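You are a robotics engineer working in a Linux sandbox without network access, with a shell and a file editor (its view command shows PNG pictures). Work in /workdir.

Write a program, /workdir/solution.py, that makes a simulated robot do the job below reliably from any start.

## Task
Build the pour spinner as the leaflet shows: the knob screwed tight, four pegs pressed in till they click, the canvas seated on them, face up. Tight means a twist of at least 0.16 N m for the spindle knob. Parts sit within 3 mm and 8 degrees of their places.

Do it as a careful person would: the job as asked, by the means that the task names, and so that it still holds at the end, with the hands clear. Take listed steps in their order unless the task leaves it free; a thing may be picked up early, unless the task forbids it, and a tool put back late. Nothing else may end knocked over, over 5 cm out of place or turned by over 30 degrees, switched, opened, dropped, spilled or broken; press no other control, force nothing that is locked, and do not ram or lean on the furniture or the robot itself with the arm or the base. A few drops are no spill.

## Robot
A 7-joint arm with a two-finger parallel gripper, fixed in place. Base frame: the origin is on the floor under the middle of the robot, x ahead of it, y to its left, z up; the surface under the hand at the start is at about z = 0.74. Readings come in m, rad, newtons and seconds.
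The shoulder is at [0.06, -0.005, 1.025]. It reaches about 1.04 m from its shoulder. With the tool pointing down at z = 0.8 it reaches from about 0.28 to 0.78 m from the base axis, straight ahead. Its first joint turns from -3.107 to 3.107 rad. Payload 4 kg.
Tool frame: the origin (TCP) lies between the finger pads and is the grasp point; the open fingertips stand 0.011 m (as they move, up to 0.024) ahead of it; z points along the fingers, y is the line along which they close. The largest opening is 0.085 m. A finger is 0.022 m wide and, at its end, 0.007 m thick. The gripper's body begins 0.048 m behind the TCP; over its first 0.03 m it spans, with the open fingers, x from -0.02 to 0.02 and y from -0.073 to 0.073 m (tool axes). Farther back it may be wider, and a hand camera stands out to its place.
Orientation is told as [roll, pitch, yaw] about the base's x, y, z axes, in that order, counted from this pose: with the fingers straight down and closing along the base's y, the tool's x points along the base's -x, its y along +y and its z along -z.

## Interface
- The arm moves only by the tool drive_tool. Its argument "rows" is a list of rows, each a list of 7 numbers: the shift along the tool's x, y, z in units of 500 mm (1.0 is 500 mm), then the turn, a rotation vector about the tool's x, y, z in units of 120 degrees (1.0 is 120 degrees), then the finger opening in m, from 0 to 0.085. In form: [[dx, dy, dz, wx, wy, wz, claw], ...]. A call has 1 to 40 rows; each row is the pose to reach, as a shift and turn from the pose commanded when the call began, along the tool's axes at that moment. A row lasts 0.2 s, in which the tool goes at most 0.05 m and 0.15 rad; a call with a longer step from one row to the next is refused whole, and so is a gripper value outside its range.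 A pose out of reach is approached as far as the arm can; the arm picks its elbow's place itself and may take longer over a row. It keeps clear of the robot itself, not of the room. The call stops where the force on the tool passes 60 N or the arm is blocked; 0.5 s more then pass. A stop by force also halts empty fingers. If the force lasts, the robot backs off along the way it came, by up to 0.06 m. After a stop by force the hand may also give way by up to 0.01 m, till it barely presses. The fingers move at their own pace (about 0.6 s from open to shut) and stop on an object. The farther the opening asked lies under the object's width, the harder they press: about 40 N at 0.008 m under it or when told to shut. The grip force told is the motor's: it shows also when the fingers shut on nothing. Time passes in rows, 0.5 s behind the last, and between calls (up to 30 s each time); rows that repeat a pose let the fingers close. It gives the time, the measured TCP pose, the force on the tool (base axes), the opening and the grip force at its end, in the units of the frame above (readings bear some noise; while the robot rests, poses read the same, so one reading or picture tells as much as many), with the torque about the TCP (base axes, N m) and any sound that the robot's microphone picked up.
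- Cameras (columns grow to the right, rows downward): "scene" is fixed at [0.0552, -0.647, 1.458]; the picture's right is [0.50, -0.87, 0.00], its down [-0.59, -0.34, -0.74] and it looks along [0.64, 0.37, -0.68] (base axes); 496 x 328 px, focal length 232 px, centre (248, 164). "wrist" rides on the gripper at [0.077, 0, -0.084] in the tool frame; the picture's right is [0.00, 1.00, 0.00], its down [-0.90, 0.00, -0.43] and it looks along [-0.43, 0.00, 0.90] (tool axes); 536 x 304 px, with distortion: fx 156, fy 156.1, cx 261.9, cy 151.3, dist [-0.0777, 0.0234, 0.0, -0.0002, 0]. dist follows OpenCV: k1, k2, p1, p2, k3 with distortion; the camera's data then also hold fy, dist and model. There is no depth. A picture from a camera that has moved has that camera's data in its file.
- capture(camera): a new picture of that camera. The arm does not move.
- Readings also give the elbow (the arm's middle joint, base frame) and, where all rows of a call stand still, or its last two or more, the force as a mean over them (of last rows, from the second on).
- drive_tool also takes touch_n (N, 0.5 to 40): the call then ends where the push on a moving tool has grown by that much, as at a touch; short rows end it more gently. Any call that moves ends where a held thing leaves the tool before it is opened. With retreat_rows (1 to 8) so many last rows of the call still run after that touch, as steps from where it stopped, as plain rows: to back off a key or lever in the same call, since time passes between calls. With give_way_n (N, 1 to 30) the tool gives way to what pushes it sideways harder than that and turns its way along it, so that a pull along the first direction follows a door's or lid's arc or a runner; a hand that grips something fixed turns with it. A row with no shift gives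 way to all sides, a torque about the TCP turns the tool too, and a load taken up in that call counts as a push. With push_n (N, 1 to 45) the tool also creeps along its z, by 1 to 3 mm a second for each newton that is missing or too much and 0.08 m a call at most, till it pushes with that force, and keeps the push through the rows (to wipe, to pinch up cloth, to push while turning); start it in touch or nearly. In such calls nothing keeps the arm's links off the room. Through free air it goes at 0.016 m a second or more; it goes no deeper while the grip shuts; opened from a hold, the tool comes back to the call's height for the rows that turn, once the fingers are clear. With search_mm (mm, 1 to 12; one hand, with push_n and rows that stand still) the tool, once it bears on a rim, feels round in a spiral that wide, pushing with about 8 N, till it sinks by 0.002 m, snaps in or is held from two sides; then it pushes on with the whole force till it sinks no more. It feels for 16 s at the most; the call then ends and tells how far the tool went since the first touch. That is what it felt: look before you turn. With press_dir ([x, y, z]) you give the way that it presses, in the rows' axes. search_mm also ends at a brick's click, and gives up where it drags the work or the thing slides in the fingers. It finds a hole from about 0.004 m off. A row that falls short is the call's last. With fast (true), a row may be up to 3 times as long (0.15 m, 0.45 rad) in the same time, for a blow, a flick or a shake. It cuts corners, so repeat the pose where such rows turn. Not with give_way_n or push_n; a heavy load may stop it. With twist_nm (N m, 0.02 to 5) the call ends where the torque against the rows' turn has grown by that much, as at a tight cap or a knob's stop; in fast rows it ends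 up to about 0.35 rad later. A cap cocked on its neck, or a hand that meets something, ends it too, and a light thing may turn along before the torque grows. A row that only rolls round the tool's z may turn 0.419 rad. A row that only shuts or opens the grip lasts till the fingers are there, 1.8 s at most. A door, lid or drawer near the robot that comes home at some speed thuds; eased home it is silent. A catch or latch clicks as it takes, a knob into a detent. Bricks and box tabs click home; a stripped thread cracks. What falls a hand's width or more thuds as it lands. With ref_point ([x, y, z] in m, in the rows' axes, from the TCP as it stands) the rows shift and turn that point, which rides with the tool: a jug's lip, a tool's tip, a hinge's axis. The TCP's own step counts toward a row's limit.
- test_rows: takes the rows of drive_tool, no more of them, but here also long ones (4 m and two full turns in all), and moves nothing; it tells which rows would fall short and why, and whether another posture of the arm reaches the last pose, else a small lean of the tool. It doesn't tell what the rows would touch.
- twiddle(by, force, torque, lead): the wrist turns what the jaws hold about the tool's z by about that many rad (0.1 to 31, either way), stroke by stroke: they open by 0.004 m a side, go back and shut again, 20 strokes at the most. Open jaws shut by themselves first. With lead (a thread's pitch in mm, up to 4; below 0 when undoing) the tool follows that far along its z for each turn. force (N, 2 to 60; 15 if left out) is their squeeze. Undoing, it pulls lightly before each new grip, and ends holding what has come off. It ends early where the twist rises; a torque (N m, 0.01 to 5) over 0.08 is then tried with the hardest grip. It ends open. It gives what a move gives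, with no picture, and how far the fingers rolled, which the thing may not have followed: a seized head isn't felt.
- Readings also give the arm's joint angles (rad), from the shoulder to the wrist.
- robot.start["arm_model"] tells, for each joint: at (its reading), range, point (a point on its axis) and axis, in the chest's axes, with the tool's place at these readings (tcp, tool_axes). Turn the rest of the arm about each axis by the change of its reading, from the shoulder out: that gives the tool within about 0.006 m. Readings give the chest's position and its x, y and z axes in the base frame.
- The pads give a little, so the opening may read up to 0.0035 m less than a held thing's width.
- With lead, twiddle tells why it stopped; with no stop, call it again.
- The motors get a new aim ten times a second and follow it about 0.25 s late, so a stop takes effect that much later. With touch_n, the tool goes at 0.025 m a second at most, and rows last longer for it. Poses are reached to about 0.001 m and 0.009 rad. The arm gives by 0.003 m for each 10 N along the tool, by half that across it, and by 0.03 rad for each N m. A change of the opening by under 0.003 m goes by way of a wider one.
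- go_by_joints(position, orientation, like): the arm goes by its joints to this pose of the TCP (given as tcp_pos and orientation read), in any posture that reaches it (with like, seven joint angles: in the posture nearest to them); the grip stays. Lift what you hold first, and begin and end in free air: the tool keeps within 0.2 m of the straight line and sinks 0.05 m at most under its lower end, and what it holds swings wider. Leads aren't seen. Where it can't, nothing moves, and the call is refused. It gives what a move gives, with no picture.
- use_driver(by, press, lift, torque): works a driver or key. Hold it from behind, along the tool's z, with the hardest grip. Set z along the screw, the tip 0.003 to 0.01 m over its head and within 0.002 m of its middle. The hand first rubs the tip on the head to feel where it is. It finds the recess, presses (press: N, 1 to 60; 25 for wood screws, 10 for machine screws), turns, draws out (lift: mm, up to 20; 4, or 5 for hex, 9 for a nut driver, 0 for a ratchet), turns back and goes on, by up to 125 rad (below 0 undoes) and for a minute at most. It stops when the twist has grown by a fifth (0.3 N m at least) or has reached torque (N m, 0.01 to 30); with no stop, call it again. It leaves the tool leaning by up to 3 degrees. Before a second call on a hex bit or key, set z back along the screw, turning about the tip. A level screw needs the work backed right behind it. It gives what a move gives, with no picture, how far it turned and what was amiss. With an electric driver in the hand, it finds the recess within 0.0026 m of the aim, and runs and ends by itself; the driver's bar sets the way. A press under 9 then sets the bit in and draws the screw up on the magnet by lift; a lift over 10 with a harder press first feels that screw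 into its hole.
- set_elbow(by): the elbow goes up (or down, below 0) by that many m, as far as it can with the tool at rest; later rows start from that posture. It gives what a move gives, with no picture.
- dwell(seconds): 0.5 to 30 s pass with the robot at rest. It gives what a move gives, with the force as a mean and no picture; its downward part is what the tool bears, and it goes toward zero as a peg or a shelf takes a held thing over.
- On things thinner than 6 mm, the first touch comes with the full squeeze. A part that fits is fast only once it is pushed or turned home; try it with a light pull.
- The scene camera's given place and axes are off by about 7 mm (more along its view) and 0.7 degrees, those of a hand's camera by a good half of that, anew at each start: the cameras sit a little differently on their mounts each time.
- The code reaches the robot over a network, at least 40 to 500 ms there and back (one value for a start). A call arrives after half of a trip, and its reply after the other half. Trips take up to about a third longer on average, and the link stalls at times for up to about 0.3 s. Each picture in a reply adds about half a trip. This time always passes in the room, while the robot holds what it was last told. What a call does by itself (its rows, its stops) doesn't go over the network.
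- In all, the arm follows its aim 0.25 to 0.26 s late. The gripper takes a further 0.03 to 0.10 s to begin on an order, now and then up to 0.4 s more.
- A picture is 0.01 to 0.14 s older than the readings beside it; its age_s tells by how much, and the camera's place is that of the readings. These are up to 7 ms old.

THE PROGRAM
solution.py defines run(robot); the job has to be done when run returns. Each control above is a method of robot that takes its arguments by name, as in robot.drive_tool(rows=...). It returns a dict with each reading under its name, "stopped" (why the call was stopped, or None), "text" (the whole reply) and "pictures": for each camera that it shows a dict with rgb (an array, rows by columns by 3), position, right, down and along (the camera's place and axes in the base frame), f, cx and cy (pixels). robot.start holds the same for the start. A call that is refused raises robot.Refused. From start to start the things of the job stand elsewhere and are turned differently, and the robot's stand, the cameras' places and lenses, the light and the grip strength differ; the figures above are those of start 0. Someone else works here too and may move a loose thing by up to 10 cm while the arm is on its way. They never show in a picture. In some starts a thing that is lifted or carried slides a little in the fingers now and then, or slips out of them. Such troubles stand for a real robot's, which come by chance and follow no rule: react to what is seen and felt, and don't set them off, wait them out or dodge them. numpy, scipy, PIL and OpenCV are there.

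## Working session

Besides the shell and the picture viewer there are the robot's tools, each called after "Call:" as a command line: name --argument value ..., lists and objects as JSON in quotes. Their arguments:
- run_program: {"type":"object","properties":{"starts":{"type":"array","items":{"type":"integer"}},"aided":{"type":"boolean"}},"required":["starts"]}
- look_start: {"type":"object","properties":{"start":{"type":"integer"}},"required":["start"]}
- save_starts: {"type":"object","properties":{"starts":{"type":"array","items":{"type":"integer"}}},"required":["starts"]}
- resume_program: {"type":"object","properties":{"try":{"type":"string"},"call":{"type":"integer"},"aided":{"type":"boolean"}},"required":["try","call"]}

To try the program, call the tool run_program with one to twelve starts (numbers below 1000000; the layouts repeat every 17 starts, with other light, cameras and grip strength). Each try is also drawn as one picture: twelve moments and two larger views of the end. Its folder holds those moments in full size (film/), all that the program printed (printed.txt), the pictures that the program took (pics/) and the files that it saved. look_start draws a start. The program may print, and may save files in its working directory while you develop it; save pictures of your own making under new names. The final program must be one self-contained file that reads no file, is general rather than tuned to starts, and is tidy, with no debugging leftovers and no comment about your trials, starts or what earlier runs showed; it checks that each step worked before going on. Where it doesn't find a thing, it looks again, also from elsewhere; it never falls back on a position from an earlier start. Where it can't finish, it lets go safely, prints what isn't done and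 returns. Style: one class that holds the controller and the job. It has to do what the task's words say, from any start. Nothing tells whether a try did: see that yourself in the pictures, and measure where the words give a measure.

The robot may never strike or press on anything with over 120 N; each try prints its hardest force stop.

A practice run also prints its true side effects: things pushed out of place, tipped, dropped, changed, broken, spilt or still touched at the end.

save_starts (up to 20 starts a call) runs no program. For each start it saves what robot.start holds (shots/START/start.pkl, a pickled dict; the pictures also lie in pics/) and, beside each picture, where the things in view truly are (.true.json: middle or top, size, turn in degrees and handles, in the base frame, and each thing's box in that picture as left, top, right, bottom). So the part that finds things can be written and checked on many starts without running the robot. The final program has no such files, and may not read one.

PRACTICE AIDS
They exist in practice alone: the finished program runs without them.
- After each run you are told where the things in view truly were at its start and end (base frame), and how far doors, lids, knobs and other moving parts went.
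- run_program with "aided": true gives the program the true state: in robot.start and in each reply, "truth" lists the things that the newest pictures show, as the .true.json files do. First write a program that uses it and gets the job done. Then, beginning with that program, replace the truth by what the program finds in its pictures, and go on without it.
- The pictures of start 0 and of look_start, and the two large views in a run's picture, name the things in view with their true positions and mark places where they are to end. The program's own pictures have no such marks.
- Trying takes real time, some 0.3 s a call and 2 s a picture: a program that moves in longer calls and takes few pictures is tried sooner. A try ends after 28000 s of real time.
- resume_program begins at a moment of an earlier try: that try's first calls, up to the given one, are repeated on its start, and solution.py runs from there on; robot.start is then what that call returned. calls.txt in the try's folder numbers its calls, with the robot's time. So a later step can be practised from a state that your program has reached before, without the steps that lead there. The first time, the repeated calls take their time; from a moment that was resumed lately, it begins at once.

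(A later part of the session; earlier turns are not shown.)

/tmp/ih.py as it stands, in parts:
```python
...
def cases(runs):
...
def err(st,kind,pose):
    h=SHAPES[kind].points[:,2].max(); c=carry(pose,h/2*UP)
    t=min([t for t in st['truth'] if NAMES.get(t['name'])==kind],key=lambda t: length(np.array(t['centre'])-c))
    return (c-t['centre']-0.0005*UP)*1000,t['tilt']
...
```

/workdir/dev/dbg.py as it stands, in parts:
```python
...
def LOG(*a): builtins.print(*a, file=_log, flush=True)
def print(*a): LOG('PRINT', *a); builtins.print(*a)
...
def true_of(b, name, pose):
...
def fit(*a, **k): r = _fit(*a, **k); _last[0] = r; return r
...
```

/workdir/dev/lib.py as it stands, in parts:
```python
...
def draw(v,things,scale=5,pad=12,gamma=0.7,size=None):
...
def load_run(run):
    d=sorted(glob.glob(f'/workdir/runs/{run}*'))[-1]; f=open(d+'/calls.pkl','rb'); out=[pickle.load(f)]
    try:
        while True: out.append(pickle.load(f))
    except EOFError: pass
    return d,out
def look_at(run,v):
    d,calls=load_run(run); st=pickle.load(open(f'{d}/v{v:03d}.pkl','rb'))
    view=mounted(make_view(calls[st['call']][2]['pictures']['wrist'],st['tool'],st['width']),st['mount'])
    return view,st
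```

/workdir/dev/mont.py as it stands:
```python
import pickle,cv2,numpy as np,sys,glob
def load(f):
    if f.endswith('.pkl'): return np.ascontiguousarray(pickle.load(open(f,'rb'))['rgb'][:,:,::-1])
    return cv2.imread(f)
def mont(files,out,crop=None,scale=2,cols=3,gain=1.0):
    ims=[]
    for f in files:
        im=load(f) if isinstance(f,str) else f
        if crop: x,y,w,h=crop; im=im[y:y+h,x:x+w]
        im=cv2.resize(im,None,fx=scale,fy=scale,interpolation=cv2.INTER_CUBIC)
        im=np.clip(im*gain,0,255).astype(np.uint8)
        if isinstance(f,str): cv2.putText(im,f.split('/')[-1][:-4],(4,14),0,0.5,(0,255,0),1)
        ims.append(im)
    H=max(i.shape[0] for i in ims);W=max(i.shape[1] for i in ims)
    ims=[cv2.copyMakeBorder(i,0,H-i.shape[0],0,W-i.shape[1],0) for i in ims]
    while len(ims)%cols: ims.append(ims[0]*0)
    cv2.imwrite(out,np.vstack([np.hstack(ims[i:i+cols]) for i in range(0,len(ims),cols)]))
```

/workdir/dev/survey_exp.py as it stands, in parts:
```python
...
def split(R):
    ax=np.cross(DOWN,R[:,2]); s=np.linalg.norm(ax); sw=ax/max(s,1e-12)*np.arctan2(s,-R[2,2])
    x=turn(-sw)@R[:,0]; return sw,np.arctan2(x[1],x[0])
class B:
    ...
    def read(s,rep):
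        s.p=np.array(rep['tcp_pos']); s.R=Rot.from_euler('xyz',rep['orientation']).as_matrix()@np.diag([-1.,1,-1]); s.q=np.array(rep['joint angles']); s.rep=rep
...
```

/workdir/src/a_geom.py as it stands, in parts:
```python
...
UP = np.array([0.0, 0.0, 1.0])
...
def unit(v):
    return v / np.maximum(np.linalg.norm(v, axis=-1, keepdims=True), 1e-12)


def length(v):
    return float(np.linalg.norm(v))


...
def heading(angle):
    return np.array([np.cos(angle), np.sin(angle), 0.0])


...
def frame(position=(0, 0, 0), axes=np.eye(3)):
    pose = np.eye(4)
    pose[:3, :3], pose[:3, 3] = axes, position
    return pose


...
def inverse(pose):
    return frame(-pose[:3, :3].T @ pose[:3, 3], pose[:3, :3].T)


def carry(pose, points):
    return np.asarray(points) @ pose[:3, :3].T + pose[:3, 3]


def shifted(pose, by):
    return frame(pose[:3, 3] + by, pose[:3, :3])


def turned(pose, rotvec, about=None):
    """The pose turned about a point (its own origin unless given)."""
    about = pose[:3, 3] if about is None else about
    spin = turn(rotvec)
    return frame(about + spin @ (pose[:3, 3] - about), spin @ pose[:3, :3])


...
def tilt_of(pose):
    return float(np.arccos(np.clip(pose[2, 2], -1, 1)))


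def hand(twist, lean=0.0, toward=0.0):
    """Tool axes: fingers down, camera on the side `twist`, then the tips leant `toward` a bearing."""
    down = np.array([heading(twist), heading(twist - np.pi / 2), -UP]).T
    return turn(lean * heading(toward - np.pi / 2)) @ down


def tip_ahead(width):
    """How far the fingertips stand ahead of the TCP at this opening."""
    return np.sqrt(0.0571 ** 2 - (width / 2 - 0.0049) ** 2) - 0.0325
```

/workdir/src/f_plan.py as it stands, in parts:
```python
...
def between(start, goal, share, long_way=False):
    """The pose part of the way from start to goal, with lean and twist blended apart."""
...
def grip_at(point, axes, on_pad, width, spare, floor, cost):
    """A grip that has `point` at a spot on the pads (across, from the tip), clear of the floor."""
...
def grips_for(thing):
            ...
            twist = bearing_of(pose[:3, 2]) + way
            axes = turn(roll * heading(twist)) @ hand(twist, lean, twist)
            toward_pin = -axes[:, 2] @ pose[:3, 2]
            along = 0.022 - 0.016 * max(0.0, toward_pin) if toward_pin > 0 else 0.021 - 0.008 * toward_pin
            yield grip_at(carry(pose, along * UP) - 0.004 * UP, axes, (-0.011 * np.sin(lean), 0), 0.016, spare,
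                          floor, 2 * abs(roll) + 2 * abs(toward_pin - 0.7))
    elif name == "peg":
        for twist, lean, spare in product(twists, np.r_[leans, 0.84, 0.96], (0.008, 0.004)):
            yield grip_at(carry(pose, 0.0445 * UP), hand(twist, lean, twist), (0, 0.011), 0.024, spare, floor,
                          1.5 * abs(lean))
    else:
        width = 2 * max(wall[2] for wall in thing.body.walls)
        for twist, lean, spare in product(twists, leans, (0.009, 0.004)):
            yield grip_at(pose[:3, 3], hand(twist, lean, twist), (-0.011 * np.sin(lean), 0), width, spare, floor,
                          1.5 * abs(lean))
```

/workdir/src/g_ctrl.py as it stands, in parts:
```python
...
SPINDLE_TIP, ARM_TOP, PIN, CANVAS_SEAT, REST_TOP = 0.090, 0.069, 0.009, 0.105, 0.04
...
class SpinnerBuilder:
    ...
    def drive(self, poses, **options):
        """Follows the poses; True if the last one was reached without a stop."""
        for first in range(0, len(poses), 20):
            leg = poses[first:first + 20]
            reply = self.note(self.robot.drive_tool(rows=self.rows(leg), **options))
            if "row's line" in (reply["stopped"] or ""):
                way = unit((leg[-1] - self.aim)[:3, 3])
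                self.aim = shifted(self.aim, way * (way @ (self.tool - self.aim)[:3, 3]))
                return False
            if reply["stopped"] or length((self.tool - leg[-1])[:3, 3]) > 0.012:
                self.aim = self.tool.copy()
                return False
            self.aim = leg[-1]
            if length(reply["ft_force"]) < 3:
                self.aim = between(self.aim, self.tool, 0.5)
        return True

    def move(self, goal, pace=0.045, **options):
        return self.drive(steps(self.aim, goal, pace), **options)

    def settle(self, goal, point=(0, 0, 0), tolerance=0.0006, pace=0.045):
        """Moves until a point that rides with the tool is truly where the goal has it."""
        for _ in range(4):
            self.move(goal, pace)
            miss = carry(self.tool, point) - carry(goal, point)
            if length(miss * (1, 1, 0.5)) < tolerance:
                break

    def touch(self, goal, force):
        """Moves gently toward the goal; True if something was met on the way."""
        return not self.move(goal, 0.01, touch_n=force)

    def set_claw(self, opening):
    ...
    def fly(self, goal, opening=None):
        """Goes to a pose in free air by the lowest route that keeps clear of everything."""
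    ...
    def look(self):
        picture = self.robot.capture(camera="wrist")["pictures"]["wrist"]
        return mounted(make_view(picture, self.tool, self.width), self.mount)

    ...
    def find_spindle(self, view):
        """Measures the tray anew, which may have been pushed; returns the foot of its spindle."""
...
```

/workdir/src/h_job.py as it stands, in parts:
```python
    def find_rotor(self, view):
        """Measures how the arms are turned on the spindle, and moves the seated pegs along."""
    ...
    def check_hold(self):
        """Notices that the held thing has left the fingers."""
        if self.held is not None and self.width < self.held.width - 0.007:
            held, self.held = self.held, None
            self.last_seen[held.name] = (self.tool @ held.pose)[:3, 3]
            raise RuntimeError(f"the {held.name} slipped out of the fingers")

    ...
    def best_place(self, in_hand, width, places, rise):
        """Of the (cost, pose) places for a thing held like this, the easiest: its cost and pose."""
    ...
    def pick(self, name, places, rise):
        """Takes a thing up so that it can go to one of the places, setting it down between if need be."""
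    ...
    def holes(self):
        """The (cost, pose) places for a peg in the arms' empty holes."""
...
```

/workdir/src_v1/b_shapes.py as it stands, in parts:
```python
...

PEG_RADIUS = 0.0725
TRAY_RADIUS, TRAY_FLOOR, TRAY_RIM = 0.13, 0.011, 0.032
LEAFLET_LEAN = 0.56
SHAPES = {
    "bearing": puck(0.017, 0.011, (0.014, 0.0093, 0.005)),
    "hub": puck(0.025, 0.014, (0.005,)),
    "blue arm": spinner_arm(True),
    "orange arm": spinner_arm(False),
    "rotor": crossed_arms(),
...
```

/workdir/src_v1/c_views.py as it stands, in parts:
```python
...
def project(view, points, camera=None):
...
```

```bash
cd /workdir && cat > /tmp/ih2.py <<'EOF'
exec(open('/tmp/ih.py').read().split("if __name__")[0])
ims=[]
def test(view,st,label):
    name,hp=st['held']; kind='peg'; tool=st['tool']
    pivot=carry(inverse(hp),(0,0,tip_ahead(st['width'])-0.008))
    pivot=0.0445*UP
    e,tt=err(st,kind,tool@hp); out=f'{label} lean {np.degrees(tilt_of(-tool)):2.0f} T{tt:2.0f} prior {e.round(1)}'
    ax=np.array([unit(np.cross(tool[:3,1],-UP)),tool[:3,1],-UP]).T
    rs=[]
    for a in (0,-0.15,0.15,-0.3,0.3):
        p=turned(tool@hp,a*tool[:3,1],carry(tool@hp,pivot))
        r=fit([view],SHAPES[kind],p,(0.0005,0.0005,0.004,0.005,0.1,0.005),reaches=(4,3,2,1.5,1.5),about=pivot,axes=ax); rs.append(r)
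        out+=f' | {err(st,kind,r.pose)[0].round(0)} t{np.degrees(tilt_of(r.pose)):.0f} s{r.support:.2f}/{r.seen:.0f}'
    print(out)
    ims.append(draw(view,[(SHAPES[kind],max(rs,key=lambda r:r.support).pose)],size=300))
for v in (1,2,3):
    view,st=look_at('020_start128',v); test(view,st,f'v{v}')
for run,v,view,st in cases(['017_start120','017_start128']):
    if st['held'][0].startswith('peg') and v not in (37,40,41,42,50): test(view,st,f'{run[-3:]} v{v}')
mont(ims,'v/a.png',scale=1,cols=5)
EOF
python /tmp/ih2.py
```

```text
v1 lean  1 T 6 prior [-1.6 -0.7  1.9] | [-2. -1.  0.] t1 s0.44/187 | [-2. -1.  0.] t3 s0.41/185 | [ 0. -1.  0.] t5 s0.41/187 | [-6.  1.  4.] t18 s0.38/158 | [ 3. -3.  3.] t15 s0.31/204
v2 lean  1 T13 prior [-0.9 -3.   0.2] | [-2. -3. -0.] t4 s0.46/179 | [-2. -2. -0.] t5 s0.47/175 | [-0. -3.  0.] t2 s0.43/195 | [-4. -2. -0.] t10 s0.42/163 | [ 3. -5. -0.] t17 s0.28/200
v3 lean  0 T35 prior [ 1.4 -7.1 -3.6] | [ 1. -7. -3.] t2 s0.34/186 | [-0. -6. -4.] t6 s0.36/166 | [ 3. -8. -2.] t6 s0.30/187 | [-4. -4. -5.] t21 s0.47/148 | [  6. -10.  -3.] t19 s0.24/200
120 v35 lean  0 T 0 prior [-0.8  0.5  0.3] | [-1.  0.  1.] t1 s0.58/175 | [-1.  1.  1.] t0 s0.58/176 | [-0.  0.  1.] t2 s0.55/178 | [-3.  2. -0.] t8 s0.32/150 | [ 2. -2. -1.] t14 s0.40/179
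120 v39 lean 40 T 0 prior [-1.6 -0.1 -1. ] | [-1. -0.  1.] t0 s0.84/118 | [-4.  0.  3.] t9 s0.76/132 | [ 1. -0.  2.] t10 s0.76/117 | [-4.  0.  3.] t9 s0.76/132 | [ 3. -1.  3.] t15 s0.62/131
120 v43 lean 40 T 3 prior [-1.5  0.1  3. ] | [-1.  0.  2.] t1 s0.87/120 | [-4.  1.  4.] t9 s0.72/134 | [-0.  0.  2.] t6 s0.86/120 | [-4.  1.  4.] t9 s0.71/134 | [3. 0. 4.] t15 s0.74/133
120 v44 lean 40 T 5 prior [-1.2  0.2  5. ] | [-4.  0.  2.] t3 s0.71/115 | [-6.  1.  3.] t11 s0.50/128 | [-0.  0.  2.] t7 s0.79/113 | [-6.  1.  3.] t11 s0.46/128 | [ 1. -0.  4.] t14 s0.73/125
120 v45 lean 39 T 5 prior [-2.3  0.2  2.8] | [-1. -0.  1.] t3 s0.82/116 | [-5.  0.  4.] t11 s0.62/128 | [-0. -0.  2.] t7 s0.82/118 | [-5.  0.  4.] t11 s0.61/128 | [ 1. -0.  4.] t13 s0.79/130
120 v46 lean 40 T 7 prior [-3.5 -0.   2. ] | [-2.  0.  1.] t4 s0.81/114 | [-6.  0.  3.] t10 s0.61/128 | [-1. -0.  2.] t8 s0.82/114 | [-6.  0.  3.] t11 s0.61/128 | [ 0. -0.  3.] t14 s0.78/126
120 v52 lean 16 T 0 prior [-0.5  1.1 -0.3] | [-1.  1.  0.] t0 s0.60/144 | [-3.  3. -1.] t12 s0.44/128 | [-1.  1.  0.] t0 s0.59/144 | [-4.  3. -1.] t14 s0.44/117 | [ 4. -3. -2.] t21 s0.41/177
128 v31 lean  0 T 1 prior [-0.6  0.7  0.4] | [-1.  1.  0.] t0 s0.72/192 | [-1.  1.  0.] t1 s0.71/192 | [0. 0. 1.] t2 s0.61/197 | [-1.  1.  0.] t1 s0.72/192 | [ 2. -1. -1.] t8 s0.54/193
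128 v33 lean  0 T 1 prior [-1.   0.2  0. ] | [-1.  0.  0.] t1 s0.73/186 | [-1.  0.  0.] t1 s0.72/186 | [-0.  0.  0.] t2 s0.60/192 | [-1.  0.  0.] t0 s0.73/186 | [ 2. -1. -1.] t9 s0.51/191
128 v35 lean  0 T 0 prior [-1.4 -0.2 -1.2] | [-1.  0.  0.] t0 s0.70/192 | [-1.  0.  0.] t0 s0.71/190 | [ 0. -1. -1.] t5 s0.54/188 | [-5.  3. -1.] t15 s0.32/159 | [ 3. -3. -2.] t16 s0.45/198
```

View /workdir/v/a.png

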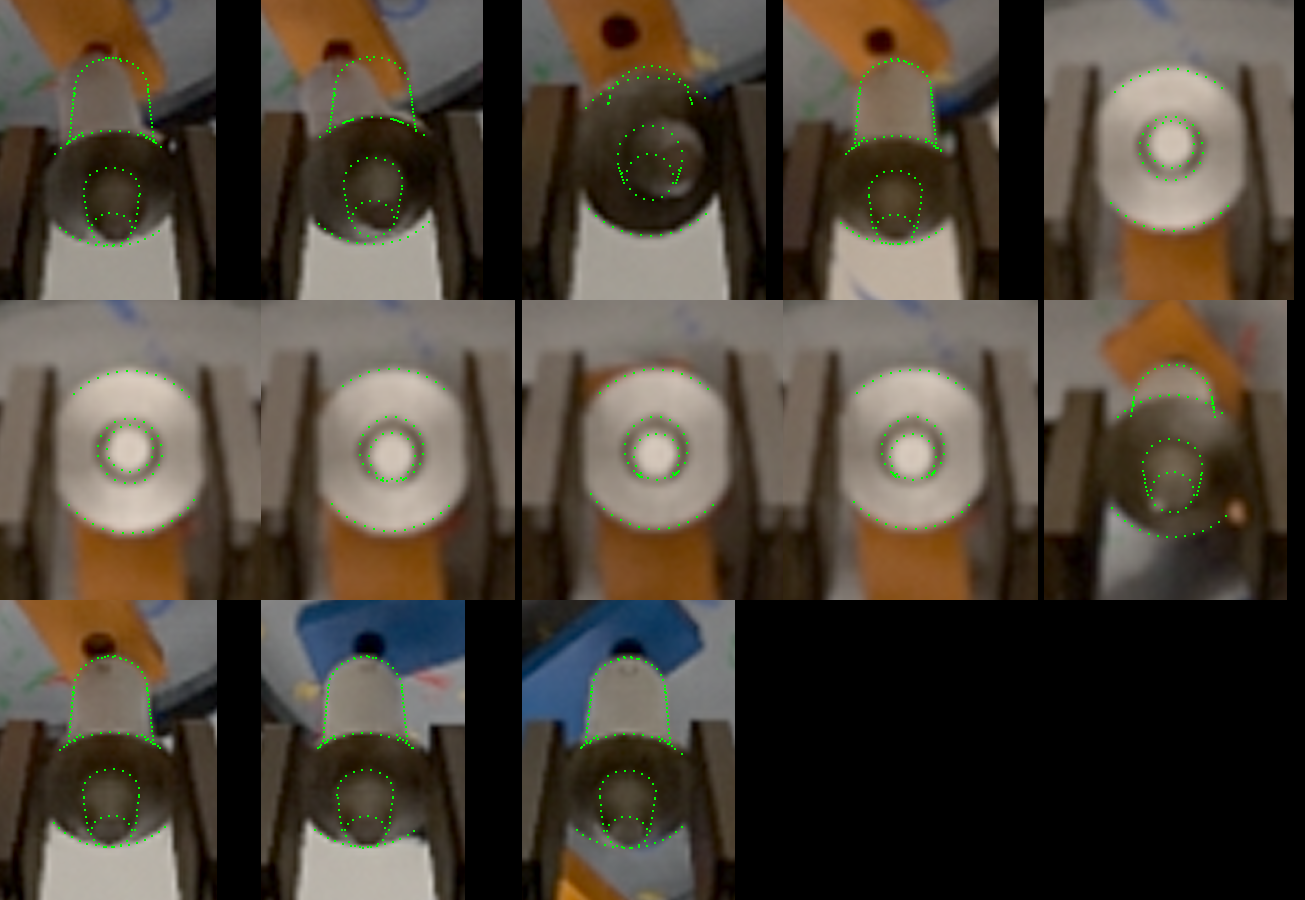

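```bash
cd /workdir && cat > /tmp/t.py <<'EOF'
exec(open('/workdir/dev/lib.py').read())
d,c=load_run('017_start128'); 
for i in range(150,160): print(i,c[i][0],c[i][2].get('time_s'),c[i][2].get('grip_width'),c[i][2].get('gripper_force'))
d,c=load_run('020_start128'); print(c[0]['time_s'],c[0]['grip_width'],[ (t['centre'],t['tilt']) for t in c[0]['truth'] if 'peg' in t['name']])
for i in range(1,5): print(i,c[i][0],c[i][2].get('time_s'),c[i][2].get('grip_width'),c[i][2].get('gripper_force'))
ims=[]
for run,v in (('020_start128',10),('020_start128',7),('017_start128',30),('017_start128',36),('017_start128',37),('017_start128',35),('017_start128',38),('017_start126',41)):
    view,st=look_at(run,v)
    pegs=[t for t in st['truth'] if t['name']=='canvas peg']
    t=min(pegs,key=lambda t: length(np.array(t['centre'])-view.eye)+ (9 if v in(35,37) and t['centre'][2]>0.84 else 0))
    p=project(view,np.array([t['centre']]))[0].astype(int)
    im=view.rgb[max(p[1]-45,0):p[1]+45,max(p[0]-45,0):p[0]+45,::-1]
    ims.append((np.clip(cv2.resize(im,(360,360),interpolation=cv2.INTER_CUBIC)/255,0,1)**0.6*255).astype(np.uint8))
mont(ims,'v/a.png',scale=1,cols=4)
EOF
python /tmp/t.py; ls runs/020_start128/film
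```

```text
150 drive_tool 452.2 0.0393 0.1
151 drive_tool 454.1 0.0393 0.0
152 drive_tool 455.2 0.0393 0.1
153 drive_tool 456.7 0.0237 21.1
154 drive_tool 458.2 0.0237 20.7
155 drive_tool 460.6 0.0237 20.8
156 capture None None None
157 drive_tool 462.8 0.0237 21.3
158 drive_tool 463.9 0.0237 20.8
159 drive_tool 465.0 0.0237 20.3
453.8 0.0239 [([0.408, -0.544, 0.767], 0), ([0.55, -0.272, 0.846], 6), ([0.353, -0.39, 0.767], 0), ([0.606, -0.46, 0.748], 0)]
1 capture None None None
2 drive_tool 456.2 0.0239 20.4
3 drive_tool 457.3 0.0239 20.5
4 drive_tool 459.1 0.0239 20.5
00_243s.png
01_310s.png
02_369s.png
03_456s.png
04_481s.png
05_507s.png
06_534s.png
07_563s.png
08_593s.png
09_659s.png
10_710s.png
11_743s.png
```

View /workdir/v/a.png

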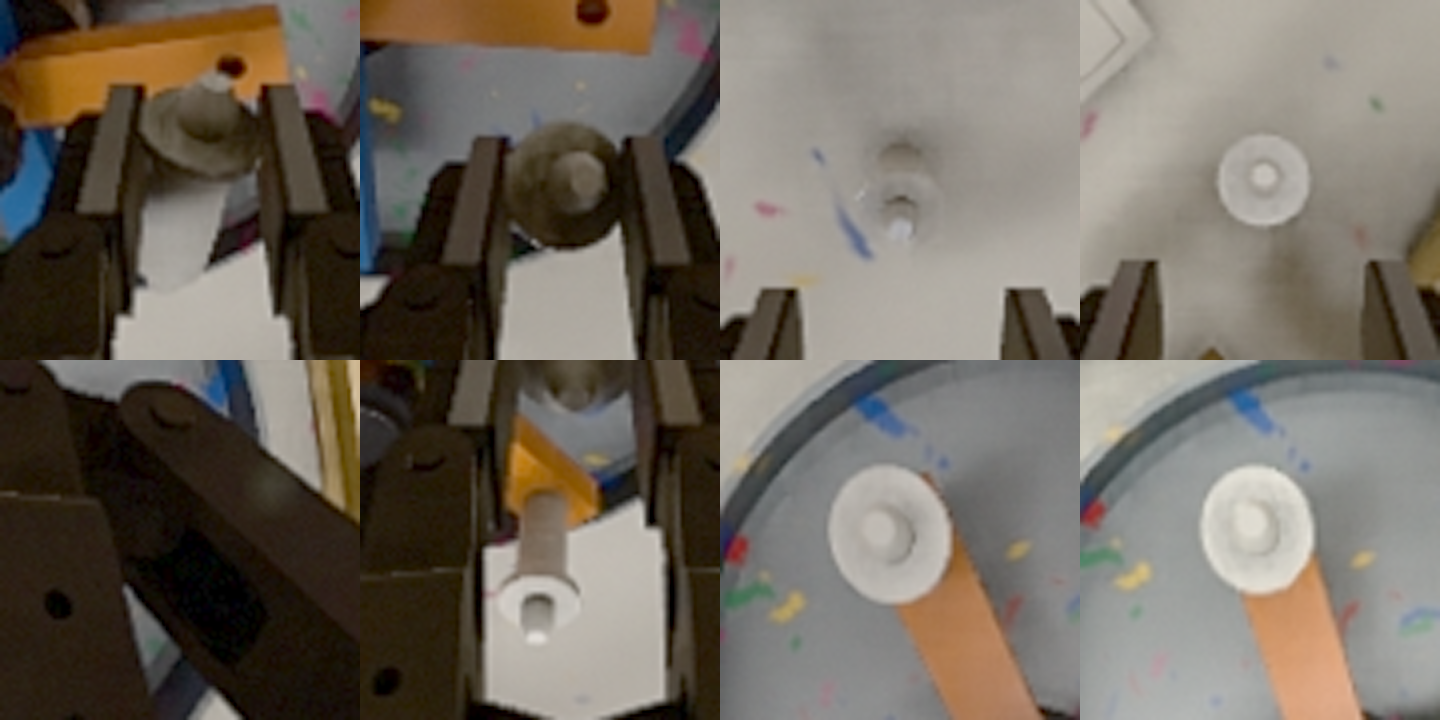

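```bash
cd /workdir && cp -r src src_v2 && python - <<'EOF'
import re
def sub(f,a,b):
    s=open(f).read(); assert s.count(a)==1,(f,a,s.count(a)); open(f,'w').write(s.replace(a,b))
sub('src/g_ctrl.py','''            if reply["stopped"] or length((self.tool - leg[-1])[:3, 3]) > 0.012:
                self.aim = self.tool.copy()
                return False
            self.aim = leg[-1]
            if length(reply["ft_force"]) < 3:
                self.aim = between(self.aim, self.tool, 0.5)
        return True
''','''            loaded = length(reply["ft_force"]) > 3
            fell_short = length((self.tool - leg[-1])[:3, 3]) > 0.01 and not loaded
            if reply["stopped"] or fell_short or "out of reach" in reply["text"] or "push_n" in options:
                self.aim = self.tool.copy()
                return False
            self.aim = leg[-1] if loaded else between(leg[-1], self.tool, 0.5)
        return True
''')
sub('src/g_ctrl.py','''        return not self.move(goal, 0.01, touch_n=force)
''','''        return not self.move(goal, 0.002, touch_n=force)
''')
sub('src/f_plan.py','''            yield grip_at(carry(pose, 0.0445 * UP), hand(twist, lean, twist), (0, 0.011), 0.024, spare, floor,
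                          1.5 * abs(lean))
''','''            flange = carry(pose, FLANGE * UP)
            yield grip_at(flange, hand(twist, lean, twist), (np.clip(-0.028 * lean, -0.009, 0.009), 0), 0.009,
                          spare, flange[2] - 0.0007, 1.5 * abs(lean))
''')
sub('src/b_shapes.py','PEG_RADIUS = 0.0725\n','PEG_RADIUS, FLANGE = 0.0725, 0.045\n')
sub('src/h_job.py','self.width < self.held.width - 0.007','self.width < self.held.width - 0.005')
EOF
cat > /tmp/e4.py <<'EOF'
def rel(b): return (((b.tool@b.held.pose)[:3,3]-b.hole)*1000).round(1)
def go(b):
    name='peg 1'
    b.pick(name, b.holes(), PIN + 0.015); held=b.held
    seat = b.best_place(held.pose, held.width, b.holes(), PIN + 0.015)[1]
    b.fly(shifted(seat, (PIN + 0.012) * UP) @ inverse(held.pose))
    for off in ((0,0),(1,0),(0,1),(-1,0),(0,-1),(2,0),(0,2),(-2,0),(0,-2)):
        v=b.look(); LOG(true_of(b,name,b.tool@held.pose)); b.find_spindle(v); b.find_rotor(v)
        LOG('=== off',off)
        b.hole = min((place[:3, 3] for _, place in b.holes()), key=lambda spot: length(spot - seat[:3, 3]))
        seat = frame(b.hole, seat[:3, :3])
        tool=shifted(seat,np.array([*off,0])/1000)@inverse(held.pose)
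        b.settle(shifted(tool,(PIN+0.003)*UP),held.pose[:3,3],0.0004)
        b.touch(shifted(b.aim,-0.014*UP),2)
        out=f'  touch {rel(b)}'; c=b.clicks
        while b.clicks==c and b.reply['ft_force'][2]<14:
            b.drive([shifted(b.aim,-0.002*UP)]*3); out+=f'\n     {rel(b)} {b.reply.get("mean force")}'
        LOG(out, 'SNAP' if b.clicks>c else 'no')
        b.move(shifted(b.aim,(tool[2,3]+PIN+0.012-b.aim[2,3])*UP),0.004)
        if b.clicks>c and b.reply['ft_force'][2]<-3: b.move(shifted(b.aim,0.02*UP),0.004)
        b.check_hold()
EOF
dev/res 017_start128 29 /tmp/e4.py
```

```text
1586 solution.py
call 145
```

Call:
resume_program --try "017_start128" --call 145 --aided true

```text
start 128: the program ran to its end; ended at 638 s after 133 calls; force stops 0; side effects: spin peg2 is still touched; picture: runs/021_start128/film.png
truly, at the start (base frame, m): ball bearing middle [0.394, -0.194, 0.745], turned -40.0 degrees; hub disc middle [0.571, 0.075, 0.747], turned -136.0 degrees; blue spinner arm middle [0.587, -0.095, 0.747], turned -3.0 degrees; orange spinner arm middle [0.385, 0.007, 0.747], turned 81.0 degrees; square canvas middle [0.598, -0.578, 0.788], turned -79.0 degrees; canvas peg middle [0.408, -0.544, 0.767], turned -18.0 degrees; canvas peg middle [0.448, -0.193, 0.767], turned 86.0 degrees; canvas peg middle [0.353, -0.39, 0.767], turned 64.0 degrees; canvas peg middle [0.729, -0.528, 0.767], turned -147.0 degrees; spindle knob middle [0.593, -0.003, 0.749], turned 165.0 degrees
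truly, at the end (base frame, m): hub disc middle [0.621, -0.27, 0.788], turned 180.0 degrees; blue spinner arm middle [0.621, -0.27, 0.802], turned -89.0 degrees; orange spinner arm middle [0.621, -0.27, 0.802], turned 1.0 degrees; square canvas middle [0.598, -0.578, 0.788], turned -79.0 degrees; canvas peg middle [0.408, -0.544, 0.767], turned -18.0 degrees; canvas peg middle [0.548, -0.272, 0.848], turned 76.0 degrees; canvas peg middle [0.353, -0.39, 0.767], turned 64.0 degrees; spindle knob middle [0.621, -0.27, 0.828], turned 140.0 degrees; spinner base middle [0.621, -0.27, 0.785], turned -90.0 degrees; peg rack middle [0.606, -0.46, 0.748], turned -90.0 degrees; canvas rest middle [0.598, -0.578, 0.76], turned -79.0 degrees; pour spinner leaflet middle [0.892, -0.332, 0.873], turned -91.0 degrees
```

```bash
cd /workdir && dev/L 128 | cut -c1-220 | grep -v -e '  spindle' -e 'touch True'
```

```text
  grip peg 1 direct True cost 0.00 lean 0 open 0.025 posture [ 0.44  0.65 -0.07] 
  confirm True sup 0.59/132 peg 1 true [0.448, -0.193, 0.767] err [-0.3  0.5  0.5] tilt 0.0/0 
  touch False 
peg 1 true [0.549, -0.27, 0.847] err [-0.7  0.3  0. ] tilt 0.2/1
  rotor True sup 0.79/1027 yaw 90.1 blue arm true [0.621, -0.27, 0.802] err [-1.   0.4  0.2] tilt 0.6/0 yawerr 0.1 
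=== off (0, 0)
  touch [-0.1  0.2  4.4]
     [ 0.  -0.   3.1] [-0.51, -0.02, 1.69]
     [-0.1 -0.1  2.3] [-0.8, -0.32, 2.92]
     [ 0.5 -0.6  1.2] [-0.71, 0.02, 5.39]
     [ 1.  -0.1  0.1] [-0.39, -0.34, 6.07]
     [ 1.7 -0.8 -0.9] [-0.58, -0.17, 7.77]
     [ 2.2 -0.7 -1.4] [-0.91, 0.01, 8.5]
     [ 2.9 -1.1 -2.3] [0.13, -0.27, 10.42]
     [ 3.2 -1.  -5.2] [0.21, -0.3, 9.54] SNAP
peg 1 true [0.549, -0.271, 0.848] err [-1.3  1.   0.4] tilt 0.1/1
  rotor True sup 0.75/888 yaw 89.7 blue arm true [0.621, -0.27, 0.802] err [-1.2  0.5  0.2] tilt 1.4/0 yawerr -0.3 
=== off (1, 0)
  touch [ 0.8 -0.4  5.7]
     [1.1 0.  4.7] [-0.59, 0.2, 2.21]
     [ 0.8 -0.3  3.6] [-0.41, 0.06, 4.23]
     [ 1.7 -0.7  2.6] [-0.3, -0.18, 4.94]
     [ 1.6 -0.3  1.7] [-0.31, -0.11, 6.64]
     [ 2.6 -1.1  0.7] [-0.06, 0.38, 8.37]
     [ 2.6 -0.8  0.1] [-0.28, -0.39, 9.66]
     [ 3.2 -1.5 -0.6] [0.03, 0.18, 10.99]
     [ 3.4 -1.8 -3.4] [-0.14, 0.25, 10.81] SNAP
peg 1 true [0.549, -0.269, 0.847] err [-0.5 -0.2  0. ] tilt 0.0/1
  rotor True sup 0.75/872 yaw 89.3 blue arm true [0.621, -0.27, 0.802] err [-0.9  0.3  0.3] tilt 1.2/0 yawerr 0.3 
=== off (0, 1)
  touch [0.5 0.6 7.2]
     [0.8 0.5 6.1] [-0.31, 0.12, 1.79]
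     [0.9 0.7 5.8] [0.17, 0.01, 4.77]
     [1.2 0.  5.2] [-0.45, 0.28, 6.24]
     [1.8 0.4 2. ] [0.64, -0.44, 4.92]
     [1.6 0.2 1.2] [0.43, 0.5, 7.01]
     [1.9 0.  0.5] [-0.85, 0.13, 8.08]
     [ 2.3 -0.  -0.4] [-0.61, -0.03, 9.93]
     [ 2.5 -0.2 -2.9] [0.42, 0.19, 8.37]
     [ 2.6 -0.4 -3.9] [-1.48, 0.1, 11.31] SNAP
peg 1 true [0.549, -0.269, 0.848] err [-0.2  0.6 -0.5] tilt 0.3/1
  rotor True sup 0.75/871 yaw 89.1 blue arm true [0.621, -0.27, 0.802] err [-1.1  0.6  0.3] tilt 1.1/0 yawerr 0.1 
=== off (-1, 0)
  touch [-0.5 -0.4  4.9]
     [-1.   0.   4.5] [1.19, 0.19, 0.89]
     [-1.4 -0.3  3.6] [0.82, -0.02, 2.64]
     [-1.2 -0.9  2.2] [-0.05, 0.41, 5.1]
     [-1.2 -0.5  1.3] [-0.24, -0.31, 5.81]
     [-0.9 -1.   0.1] [-0.76, 0.15, 8.21]
     [-0.6 -1.2 -0.4] [-0.67, 0.66, 9.22]
     [ 0.1 -1.1 -3.4] [-0.11, -0.04, 8.1] SNAP
peg 1 true [0.548, -0.269, 0.848] err [-1.7  0.5 -0.4] tilt 0.2/3
  rotor True sup 0.75/1016 yaw 89.6 blue arm true [0.621, -0.27, 0.802] err [-1.2  0.5  0. ] tilt 0.9/0 yawerr -0.4 
=== off (0, -1)
  touch [ 0.2 -1.4  6.7]
     [ 0.8 -1.3  5.9] [-0.97, -0.24, 1.86]
     [ 0.9 -1.4  5.6] [-0.36, 0.32, 3.71]
     [ 0.8 -1.9  5.2] [-1.11, 0.38, 6.03]
     [ 1.1 -1.9  4.8] [-0.82, -0.2, 7.7]
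     [ 1.2 -2.   4.3] [-0.95, 0.52, 10.6]
     [ 1.8 -2.5  3.7] [-1.73, 0.58, 13.69]
     [ 2.8 -3.5  3.8] [-1.41, -0.29, 16.41] no
peg 1 true [0.548, -0.271, 0.849] err [-0.4  1.  -1.1] tilt 0.2/0
  rotor True sup 0.80/1031 yaw 90.1 blue arm true [0.621, -0.27, 0.802] err [-0.6  0.7  0.2] tilt 0.6/0 yawerr 0.1 
=== off (2, 0)
  touch [2.3 0.1 4.1]
     [ 1.4 -0.1  3.8] [0.07, -0.24, 2.56]
     [ 0.9 -0.   1.2] [-1.4, 0.02, 2.26]
     [ 1.1 -0.3  0.4] [-2.13, 0.19, 4.33]
     [ 1.4 -0.4 -0.8] [-2.28, 0.08, 5.75]
     [ 1.4 -0.9 -1.8] [-2.45, 0.42, 7.81]
     [ 1.6 -0.6 -2.6] [-2.57, -0.56, 9.6]
     [ 1.7 -0.9 -3.6] [-3.62, 0.45, 11.07]
     [ 1.7 -1.  -6.1] [-2.55, -0.4, 9.59] SNAP
peg 1 true [0.55, -0.27, 0.85] err [-0.   0.5 -0.5] tilt 0.2/1
  rotor True sup 0.76/888 yaw 89.3 blue arm true [0.621, -0.27, 0.802] err [-1.   0.6  0.2] tilt 1.0/0 yawerr 0.3 
=== off (0, 2)
  touch [-0.   2.2  7. ]
     [0.4 2.2 5.9] [-0.32, 0.08, 1.43]
     [0.4 2.1 5.2] [-0.54, 0.28, 4.17]
     [0.6 1.9 4.7] [-0.55, 0.08, 6.65]
     [1.4 1.1 4.1] [-1.43, 0.45, 9.19]
     [1.9 0.8 3.9] [-1.23, 0.63, 11.08]
     [2.1 0.6 3.6] [-1.28, 0.15, 13.54]
     [2.3 0.6 3.4] [-1.71, -0.06, 14.7] no
peg 1 true [0.549, -0.267, 0.847] err [-0.4  0.6 -0.3] tilt 0.1/1
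  rotor True sup 0.79/1027 yaw 90.2 blue arm true [0.621, -0.27, 0.802] err [-0.6  0.6  0.1] tilt 0.3/0 yawerr 0.2 
=== off (-2, 0)
  touch [-1.7 -0.2  4.2]
     [-1.5 -0.3  3.7] [-0.53, 0.2, 3.01]
     [-1.3 -0.8  3. ] [-0.87, -0.2, 4.64]
     [-1.2 -1.   2.4] [-0.52, 0.22, 7.34]
     [-0.9 -1.1  1.9] [-0.71, -0.06, 8.63]
     [-0.4 -1.  -1.5] [-0.29, 0.13, 7.45]
     [-0.3 -1.3 -2. ] [-0.13, 0.61, 8.28]
     [ 0.1 -1.3 -5. ] [-0.87, 0.49, 8.86]
     [ 0.1 -1.3 -6.1] [0.04, 0.75, 8.68] SNAP
peg 1 true [0.548, -0.271, 0.849] err [-2.3  1.  -0.4] tilt 0.3/3
  rotor True sup 0.75/1034 yaw 90.4 blue arm true [0.621, -0.27, 0.802] err [-1.   0.6  0.3] tilt 1.1/0 yawerr 0.4 
=== off (0, -2)
  touch [ 0.2 -1.5  6.8]
     [ 0.2 -1.6  5.9] [-0.57, 0.11, 2.44]
     [ 0.3 -2.1  5.4] [-1.0, 0.29, 5.07]
     [ 0.6 -2.5  4.6] [-0.92, 0.38, 8.51]
     [ 0.8 -2.7  4.3] [-0.92, -0.03, 9.15]
     [ 1.1 -2.6  4.2] [-0.81, -0.03, 11.7]
     [ 2.2 -3.2  3.8] [-0.97, 0.61, 14.8] no
END ['bearing', 'hub', 'blue arm', 'orange arm', 'collar']
```

```bash
cd /workdir && cat > /tmp/e4.py <<'EOF'
def rel(b): return (((b.tool@b.held.pose)[:3,3]-b.hole)*1000).round(1)
def go(b):
    name='peg 1'
    b.pick(name, b.holes(), PIN + 0.015); held=b.held
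    seat = b.best_place(held.pose, held.width, b.holes(), PIN + 0.015)[1]
    b.fly(shifted(seat, (PIN + 0.012) * UP) @ inverse(held.pose))
    for mode,off in (('s',(0,2)),('s',(0,-2)),('d',(0,2)),('d',(0,-2)),('d',(0,-3)),('turn',0),('p',(0,2)),('p',(0,-2)),('p',(2,0)),('p',(-2,0)),('s',(0,3)),('s',(3,0))):
        if mode=='turn':
            seat=turned(seat,np.pi/2*UP); b.fly(shifted(seat, (PIN + 0.012) * UP) @ inverse(held.pose)); continue
        v=b.look(); LOG(true_of(b,name,b.tool@held.pose)); b.find_spindle(v); b.find_rotor(v)
        LOG('=== off',mode,off, 'tool x', b.tool[:3,0].round(2))
        b.hole = min((place[:3, 3] for _, place in b.holes()), key=lambda spot: length(spot - seat[:3, 3]))
        seat = frame(b.hole, seat[:3, :3])
        tool=shifted(seat,np.array([*off,0])/1000)@inverse(held.pose)
        b.settle(shifted(tool,(PIN+0.003)*UP),held.pose[:3,3],0.0004)
        b.touch(shifted(b.aim,-0.014*UP),2)
        out=f'  touch {rel(b)}'; c=b.clicks
        if mode=='s':
            t0=b.reply['time_s']
            b.drive([b.aim]*2, push_n=14, search_mm=3, press_dir=(b.aim[:3,:3].T@-UP).tolist()); out+=f"\n   search {rel(b)} {b.reply['ft_force']} {(b.reply['stopped'] or '')[17:80]} {b.reply['time_s']-t0:.0f}s"
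        if mode=='d':
            a=shifted(b.aim,-0.003*UP)
            b.drive([a,a]+[shifted(a,r*heading(k*np.pi/2)/1000) for k,r in enumerate([1.5]*4+[2.5]*8)]+[a,a]); out+=f"\n   dither {rel(b)} {b.reply['mean force']}"
        while b.clicks==c and b.reply['ft_force'][2]<12 and not (b.reply['ft_force'][2]>7 and rel(b)[2]>3.5):
            b.drive([shifted(b.aim,-0.002*UP)]*3); out+=f'\n     {rel(b)} {b.reply.get("mean force")}'
        LOG(out, 'SNAP' if b.clicks>c else 'no')
        b.move(shifted(b.aim,(tool[2,3]+PIN+0.012-b.aim[2,3])*UP),0.004)
        if b.clicks>c and b.reply['ft_force'][2]<-3: b.move(shifted(b.aim,0.02*UP),0.004)
        b.check_hold()
EOF
dev/res 017_start128 29 /tmp/e4.py
```

```text
1594 solution.py
call 145
```

Call:
resume_program --try "017_start128" --call 145 --aided true

```text
start 128: the program crashed; ended at 491 s after 31 calls; force stops 0; side effects: spin peg2 is still touched; picture: runs/022_start128/film.png
truly, at the start (base frame, m): ball bearing middle [0.394, -0.194, 0.745], turned -40.0 degrees; hub disc middle [0.571, 0.075, 0.747], turned -136.0 degrees; blue spinner arm middle [0.587, -0.095, 0.747], turned -3.0 degrees; orange spinner arm middle [0.385, 0.007, 0.747], turned 81.0 degrees; square canvas middle [0.598, -0.578, 0.788], turned -79.0 degrees; canvas peg middle [0.408, -0.544, 0.767], turned -18.0 degrees; canvas peg middle [0.448, -0.193, 0.767], turned 86.0 degrees; canvas peg middle [0.353, -0.39, 0.767], turned 64.0 degrees; canvas peg middle [0.729, -0.528, 0.767], turned -147.0 degrees; spindle knob middle [0.593, -0.003, 0.749], turned 165.0 degrees
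truly, at the end (base frame, m): hub disc middle [0.621, -0.27, 0.788], turned -179.0 degrees; blue spinner arm middle [0.621, -0.27, 0.802], turned -89.0 degrees; orange spinner arm middle [0.621, -0.27, 0.802], turned 1.0 degrees; square canvas middle [0.598, -0.578, 0.788], turned -79.0 degrees; canvas peg middle [0.408, -0.544, 0.767], turned -18.0 degrees; canvas peg middle [0.547, -0.268, 0.833], turned 79.0 degrees; canvas peg middle [0.353, -0.39, 0.767], turned 64.0 degrees; spindle knob middle [0.621, -0.27, 0.828], turned 140.0 degrees; spinner base middle [0.621, -0.27, 0.785], turned -90.0 degrees; peg rack middle [0.606, -0.46, 0.748], turned -90.0 degrees; canvas rest middle [0.598, -0.578, 0.76], turned -79.0 degrees; pour spinner leaflet middle [0.892, -0.332, 0.873], turned -91.0 degrees
Traceback (most recent call last):
  File "solution.py", line 1592, in run
    try: go(b)
         ~~^^^
  File "solution.py", line 1579, in go
    b.drive([a,a]+[shifted(a,r*heading(k*np.pi/2)/1000) for k,r in enumerate([1.5]*4+[2.5]*8)]+[a,a]); out+=f"\n   dither {rel(b)} {b.reply['mean force']}"
                                                                                                                                    ~~~~~~~^^^^^^^^^^^^^^
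KeyError: 'mean force'
```

```bash
cd /workdir && dev/L 128 | cut -c1-220 | grep -v -e '  spindle' -e 'touch True'
```

```text
  grip peg 1 direct True cost 0.00 lean 0 open 0.025 posture [ 0.44  0.65 -0.07] 
  confirm True sup 0.60/132 peg 1 true [0.448, -0.193, 0.767] err [-0.3  0.4  0.5] tilt 0.0/0 
  touch False 
peg 1 true [0.549, -0.27, 0.848] err [-0.5  0.5 -0.4] tilt 0.0/1
  rotor True sup 0.79/1027 yaw 90.0 blue arm true [0.621, -0.27, 0.802] err [-0.6  0.5  0.1] tilt 0.6/0 yawerr 0.0 
=== off s (0, 2) tool x [ 0.87 -0.5  -0.  ]
  touch [-0.   1.8  5.3]
   search [ 1.5  0.7 -3.6] [-0.3, 0.1, 2.8]  it sank and bears again, or is held from two sides; the comman 4s SNAP
peg 1 true [0.55, -0.269, 0.847] err [-0.3 -0.1  0.6] tilt 0.6/1
  rotor True sup 0.77/887 yaw 89.4 blue arm true [0.621, -0.27, 0.802] err [-1.2  0.6  0.1] tilt 0.9/0 yawerr 0.4 
=== off s (0, -2) tool x [ 0.87 -0.5   0.01]
  touch [ 0.1 -2.   7.3]
   search [ 3.9 -3.4 -2.5] [-0.3, -0.2, 2.3]  it sank and bears again, or is held from two sides; the comman 4s SNAP
peg 1 true [0.55, -0.272, 0.847] err [ 1.  -0.5 -0.4] tilt 0.6/3
  rotor True sup 0.75/888 yaw 90.6 blue arm true [0.621, -0.27, 0.802] err [-1.2  0.7  0.1] tilt 1.2/0 yawerr 0.6 
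=== off d (0, 2) tool x [ 0.87 -0.5   0.01]
Traceback (most recent call last):
  File "solution.py", line 1592, in run
    try: go(b)
         ~~^^^
  File "solution.py", line 1579, in go
    b.drive([a,a]+[shifted(a,r*heading(k*np.pi/2)/1000) for k,r in enumerate([1.5]*4+[2.5]*8)]+[a,a]); out+=f"\n   dither {rel(b)} {b.reply['mean force']}"
                                                                                                                                    ~~~~~~~^^^^^^^^^^^^^^
KeyError: 'mean force'
```

```bash
cd /workdir && sed -i "s/for mode,off in .*/for mode,off in (('s',(0,0)),('s',(0,3)),('s',(0,-3)),('s',(3,0)),('s',(-3,0)),('s',(-2,-2)),('turn',0),('s',(0,0)),('s',(0,2)),('s',(0,-2)),('s',(2,0)),('s',(-2,0))):/" /tmp/e4.py && dev/res 017_start128 29 /tmp/e4.py
```

```text
1594 solution.py
call 145
```

Call:
resume_program --try "017_start128" --call 145 --aided true

```text
start 128: the program ran to its end; ended at 678 s after 95 calls; force stops 0; side effects: spin peg2 is still touched; picture: runs/023_start128/film.png
truly, at the start (base frame, m): ball bearing middle [0.394, -0.194, 0.745], turned -40.0 degrees; hub disc middle [0.571, 0.075, 0.747], turned -136.0 degrees; blue spinner arm middle [0.587, -0.095, 0.747], turned -3.0 degrees; orange spinner arm middle [0.385, 0.007, 0.747], turned 81.0 degrees; square canvas middle [0.598, -0.578, 0.788], turned -79.0 degrees; canvas peg middle [0.408, -0.544, 0.767], turned -18.0 degrees; canvas peg middle [0.448, -0.193, 0.767], turned 86.0 degrees; canvas peg middle [0.353, -0.39, 0.767], turned 64.0 degrees; canvas peg middle [0.729, -0.528, 0.767], turned -147.0 degrees; spindle knob middle [0.593, -0.003, 0.749], turned 165.0 degrees
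truly, at the end (base frame, m): hub disc middle [0.621, -0.27, 0.788], turned -175.0 degrees; blue spinner arm middle [0.621, -0.27, 0.802], turned -79.0 degrees; orange spinner arm middle [0.621, -0.27, 0.802], turned 12.0 degrees; square canvas middle [0.598, -0.578, 0.788], turned -79.0 degrees; canvas peg middle [0.408, -0.544, 0.767], turned -18.0 degrees; canvas peg middle [0.551, -0.284, 0.849], turned 168.0 degrees; canvas peg middle [0.353, -0.39, 0.767], turned 64.0 degrees; canvas peg middle [0.729, -0.528, 0.767], turned -147.0 degrees; spindle knob middle [0.621, -0.27, 0.828], turned 140.0 degrees; spinner base middle [0.621, -0.27, 0.785], turned -90.0 degrees; peg rack middle [0.606, -0.46, 0.748], turned -90.0 degrees; canvas rest middle [0.598, -0.578, 0.76], turned -79.0 degrees; pour spinner leaflet middle [0.892, -0.332, 0.873], turned -91.0 degrees
```

```bash
cd /workdir && dev/L 128 | cut -c1-220 | grep -v -e '  spindle' -e 'touch True' -e '  rotor True'
```

```text
  grip peg 1 direct True cost 0.00 lean 0 open 0.025 posture [ 0.44  0.65 -0.07] 
  confirm True sup 0.61/132 peg 1 true [0.448, -0.193, 0.767] err [-0.3  0.4  0.5] tilt 0.0/0 
  touch False 
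peg 1 true [0.549, -0.271, 0.847] err [-1.4  0.8 -0.5] tilt 0.2/0
=== off s (0, 0) tool x [ 0.87 -0.5  -0.  ]
  touch [0.7 0.1 4.1]
   search [ 3.4 -1.9 -3.5] [-1.4, 0.5, 2.9]  it sank and bears again, or is held from two sides; the comman 4s SNAP
peg 1 true [0.551, -0.271, 0.848] err [ 0.1 -0.3  0.2] tilt 0.7/3
=== off s (0, 3) tool x [ 0.87 -0.5   0.01]
  touch [-0.3  2.6  8.1]
   search [1.3 0.2 4.8] [0.2, 1.2, 5.7]  18s
     [ 0.9 -0.2  4.5] [-0.82, 0.49, 9.02] no
peg 1 true [0.547, -0.27, 0.844] err [ 0.3 -0.  -1.4] tilt 0.4/5
=== off s (0, -3) tool x [ 0.87 -0.5  -0.01]
  touch [-0.1 -3.   4.3]
   search [ 0.2 -0.7 -5.2] [-0.2, 0.7, 2.4]  it sank and bears again, or is held from two sides; the comman 9s SNAP
peg 1 true [0.55, -0.274, 0.849] err [-1.2  0.8 -1.1] tilt 0.5/1
=== off s (3, 0) tool x [ 0.87 -0.5  -0.  ]
  touch [ 2.7 -0.4  6.7]
   search [ 3.4 -2.9  4.5] [0.6, -0.2, 6.9]  18s
     [ 3.  -3.2  4.4] [0.27, 0.42, 8.19] no
peg 1 true [0.549, -0.277, 0.844] err [ 0.1  0.2 -1.3] tilt 0.2/0
=== off s (-3, 0) tool x [ 0.87 -0.5  -0.  ]
  touch [-3.4  0.1  3.8]
   search [ 0.9  0.4 -5.3] [-0.1, 0.0, 2.1]  it sank and bears again, or is held from two sides; the comman 9s SNAP
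peg 1 true [0.55, -0.276, 0.849] err [-0.6  0.3 -0.6] tilt 0.5/0
=== off s (-2, -2) tool x [ 0.87 -0.5   0.  ]
  touch [-2.  -2.2  5.9]
   search [ 1.8 -2.3 -2.9] [-1.0, 0.3, 2.7]  it sank and bears again, or is held from two sides; the comman 9s SNAP
peg 1 true [0.548, -0.276, 0.847] err [-0.  -0.3 -1. ] tilt 0.2/2
=== off s (0, 0) tool x [ 0.5   0.87 -0.  ]
  touch [ 0.4 -0.1  3.4]
   search [ 0.7 -1.4 -5.1] [-0.4, 0.3, 3.0]  it sank and bears again, or is held from two sides; the comman 4s SNAP
peg 1 true [0.55, -0.279, 0.849] err [-0.5 -0.1 -1.1] tilt 0.2/1
=== off s (0, 2) tool x [ 0.5   0.87 -0.  ]
  touch [-0.1  2.2  4.1]
   search [2.  1.2 1.6] [-2.7, 0.8, 7.8]  18s
     [ 2.4 -0.4  1. ] [-2.94, 0.32, 10.94]
     [ 2.3 -0.9  0.8] [-3.08, 0.34, 12.41] no
peg 1 true [0.552, -0.277, 0.846] err [-0.5 -0.6 -0.8] tilt 0.4/1
=== off s (0, -2) tool x [0.5  0.87 0.  ]
  touch [ 0.2 -2.5  2.9]
   search [ 0.1 -3.5 -4.5] [-0.3, 0.4, 2.0]  it sank and bears again, or is held from two sides; the comman 4s SNAP
peg 1 true [0.55, -0.282, 0.848] err [-0.5 -1.3 -1.1] tilt 0.8/1
=== off s (2, 0) tool x [0.5  0.87 0.  ]
  touch [1.9 0.2 4.8]
   search [ 2.8 -2.1  2.7] [0.5, 1.2, 6.2]  18s
     [ 2.4 -2.5  2.3] [-0.08, 0.1, 8.39]
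     [ 2.4 -3.   1.9] [-1.06, 0.31, 11.78]
     [ 2.7 -3.5  1.6] [-0.94, 0.34, 12.92] no
peg 1 true [0.55, -0.284, 0.846] err [-0.  -1.1 -1.9] tilt 0.4/1
=== off s (-2, 0) tool x [0.5  0.87 0.  ]
  touch [-2.   0.1  4. ]
   search [ 0.3 -1.7 -5.5] [-0.6, 0.0, 2.4]  it sank and bears again, or is held from two sides; the comman 4s SNAP
END ['bearing', 'hub', 'blue arm', 'orange arm', 'collar']
```

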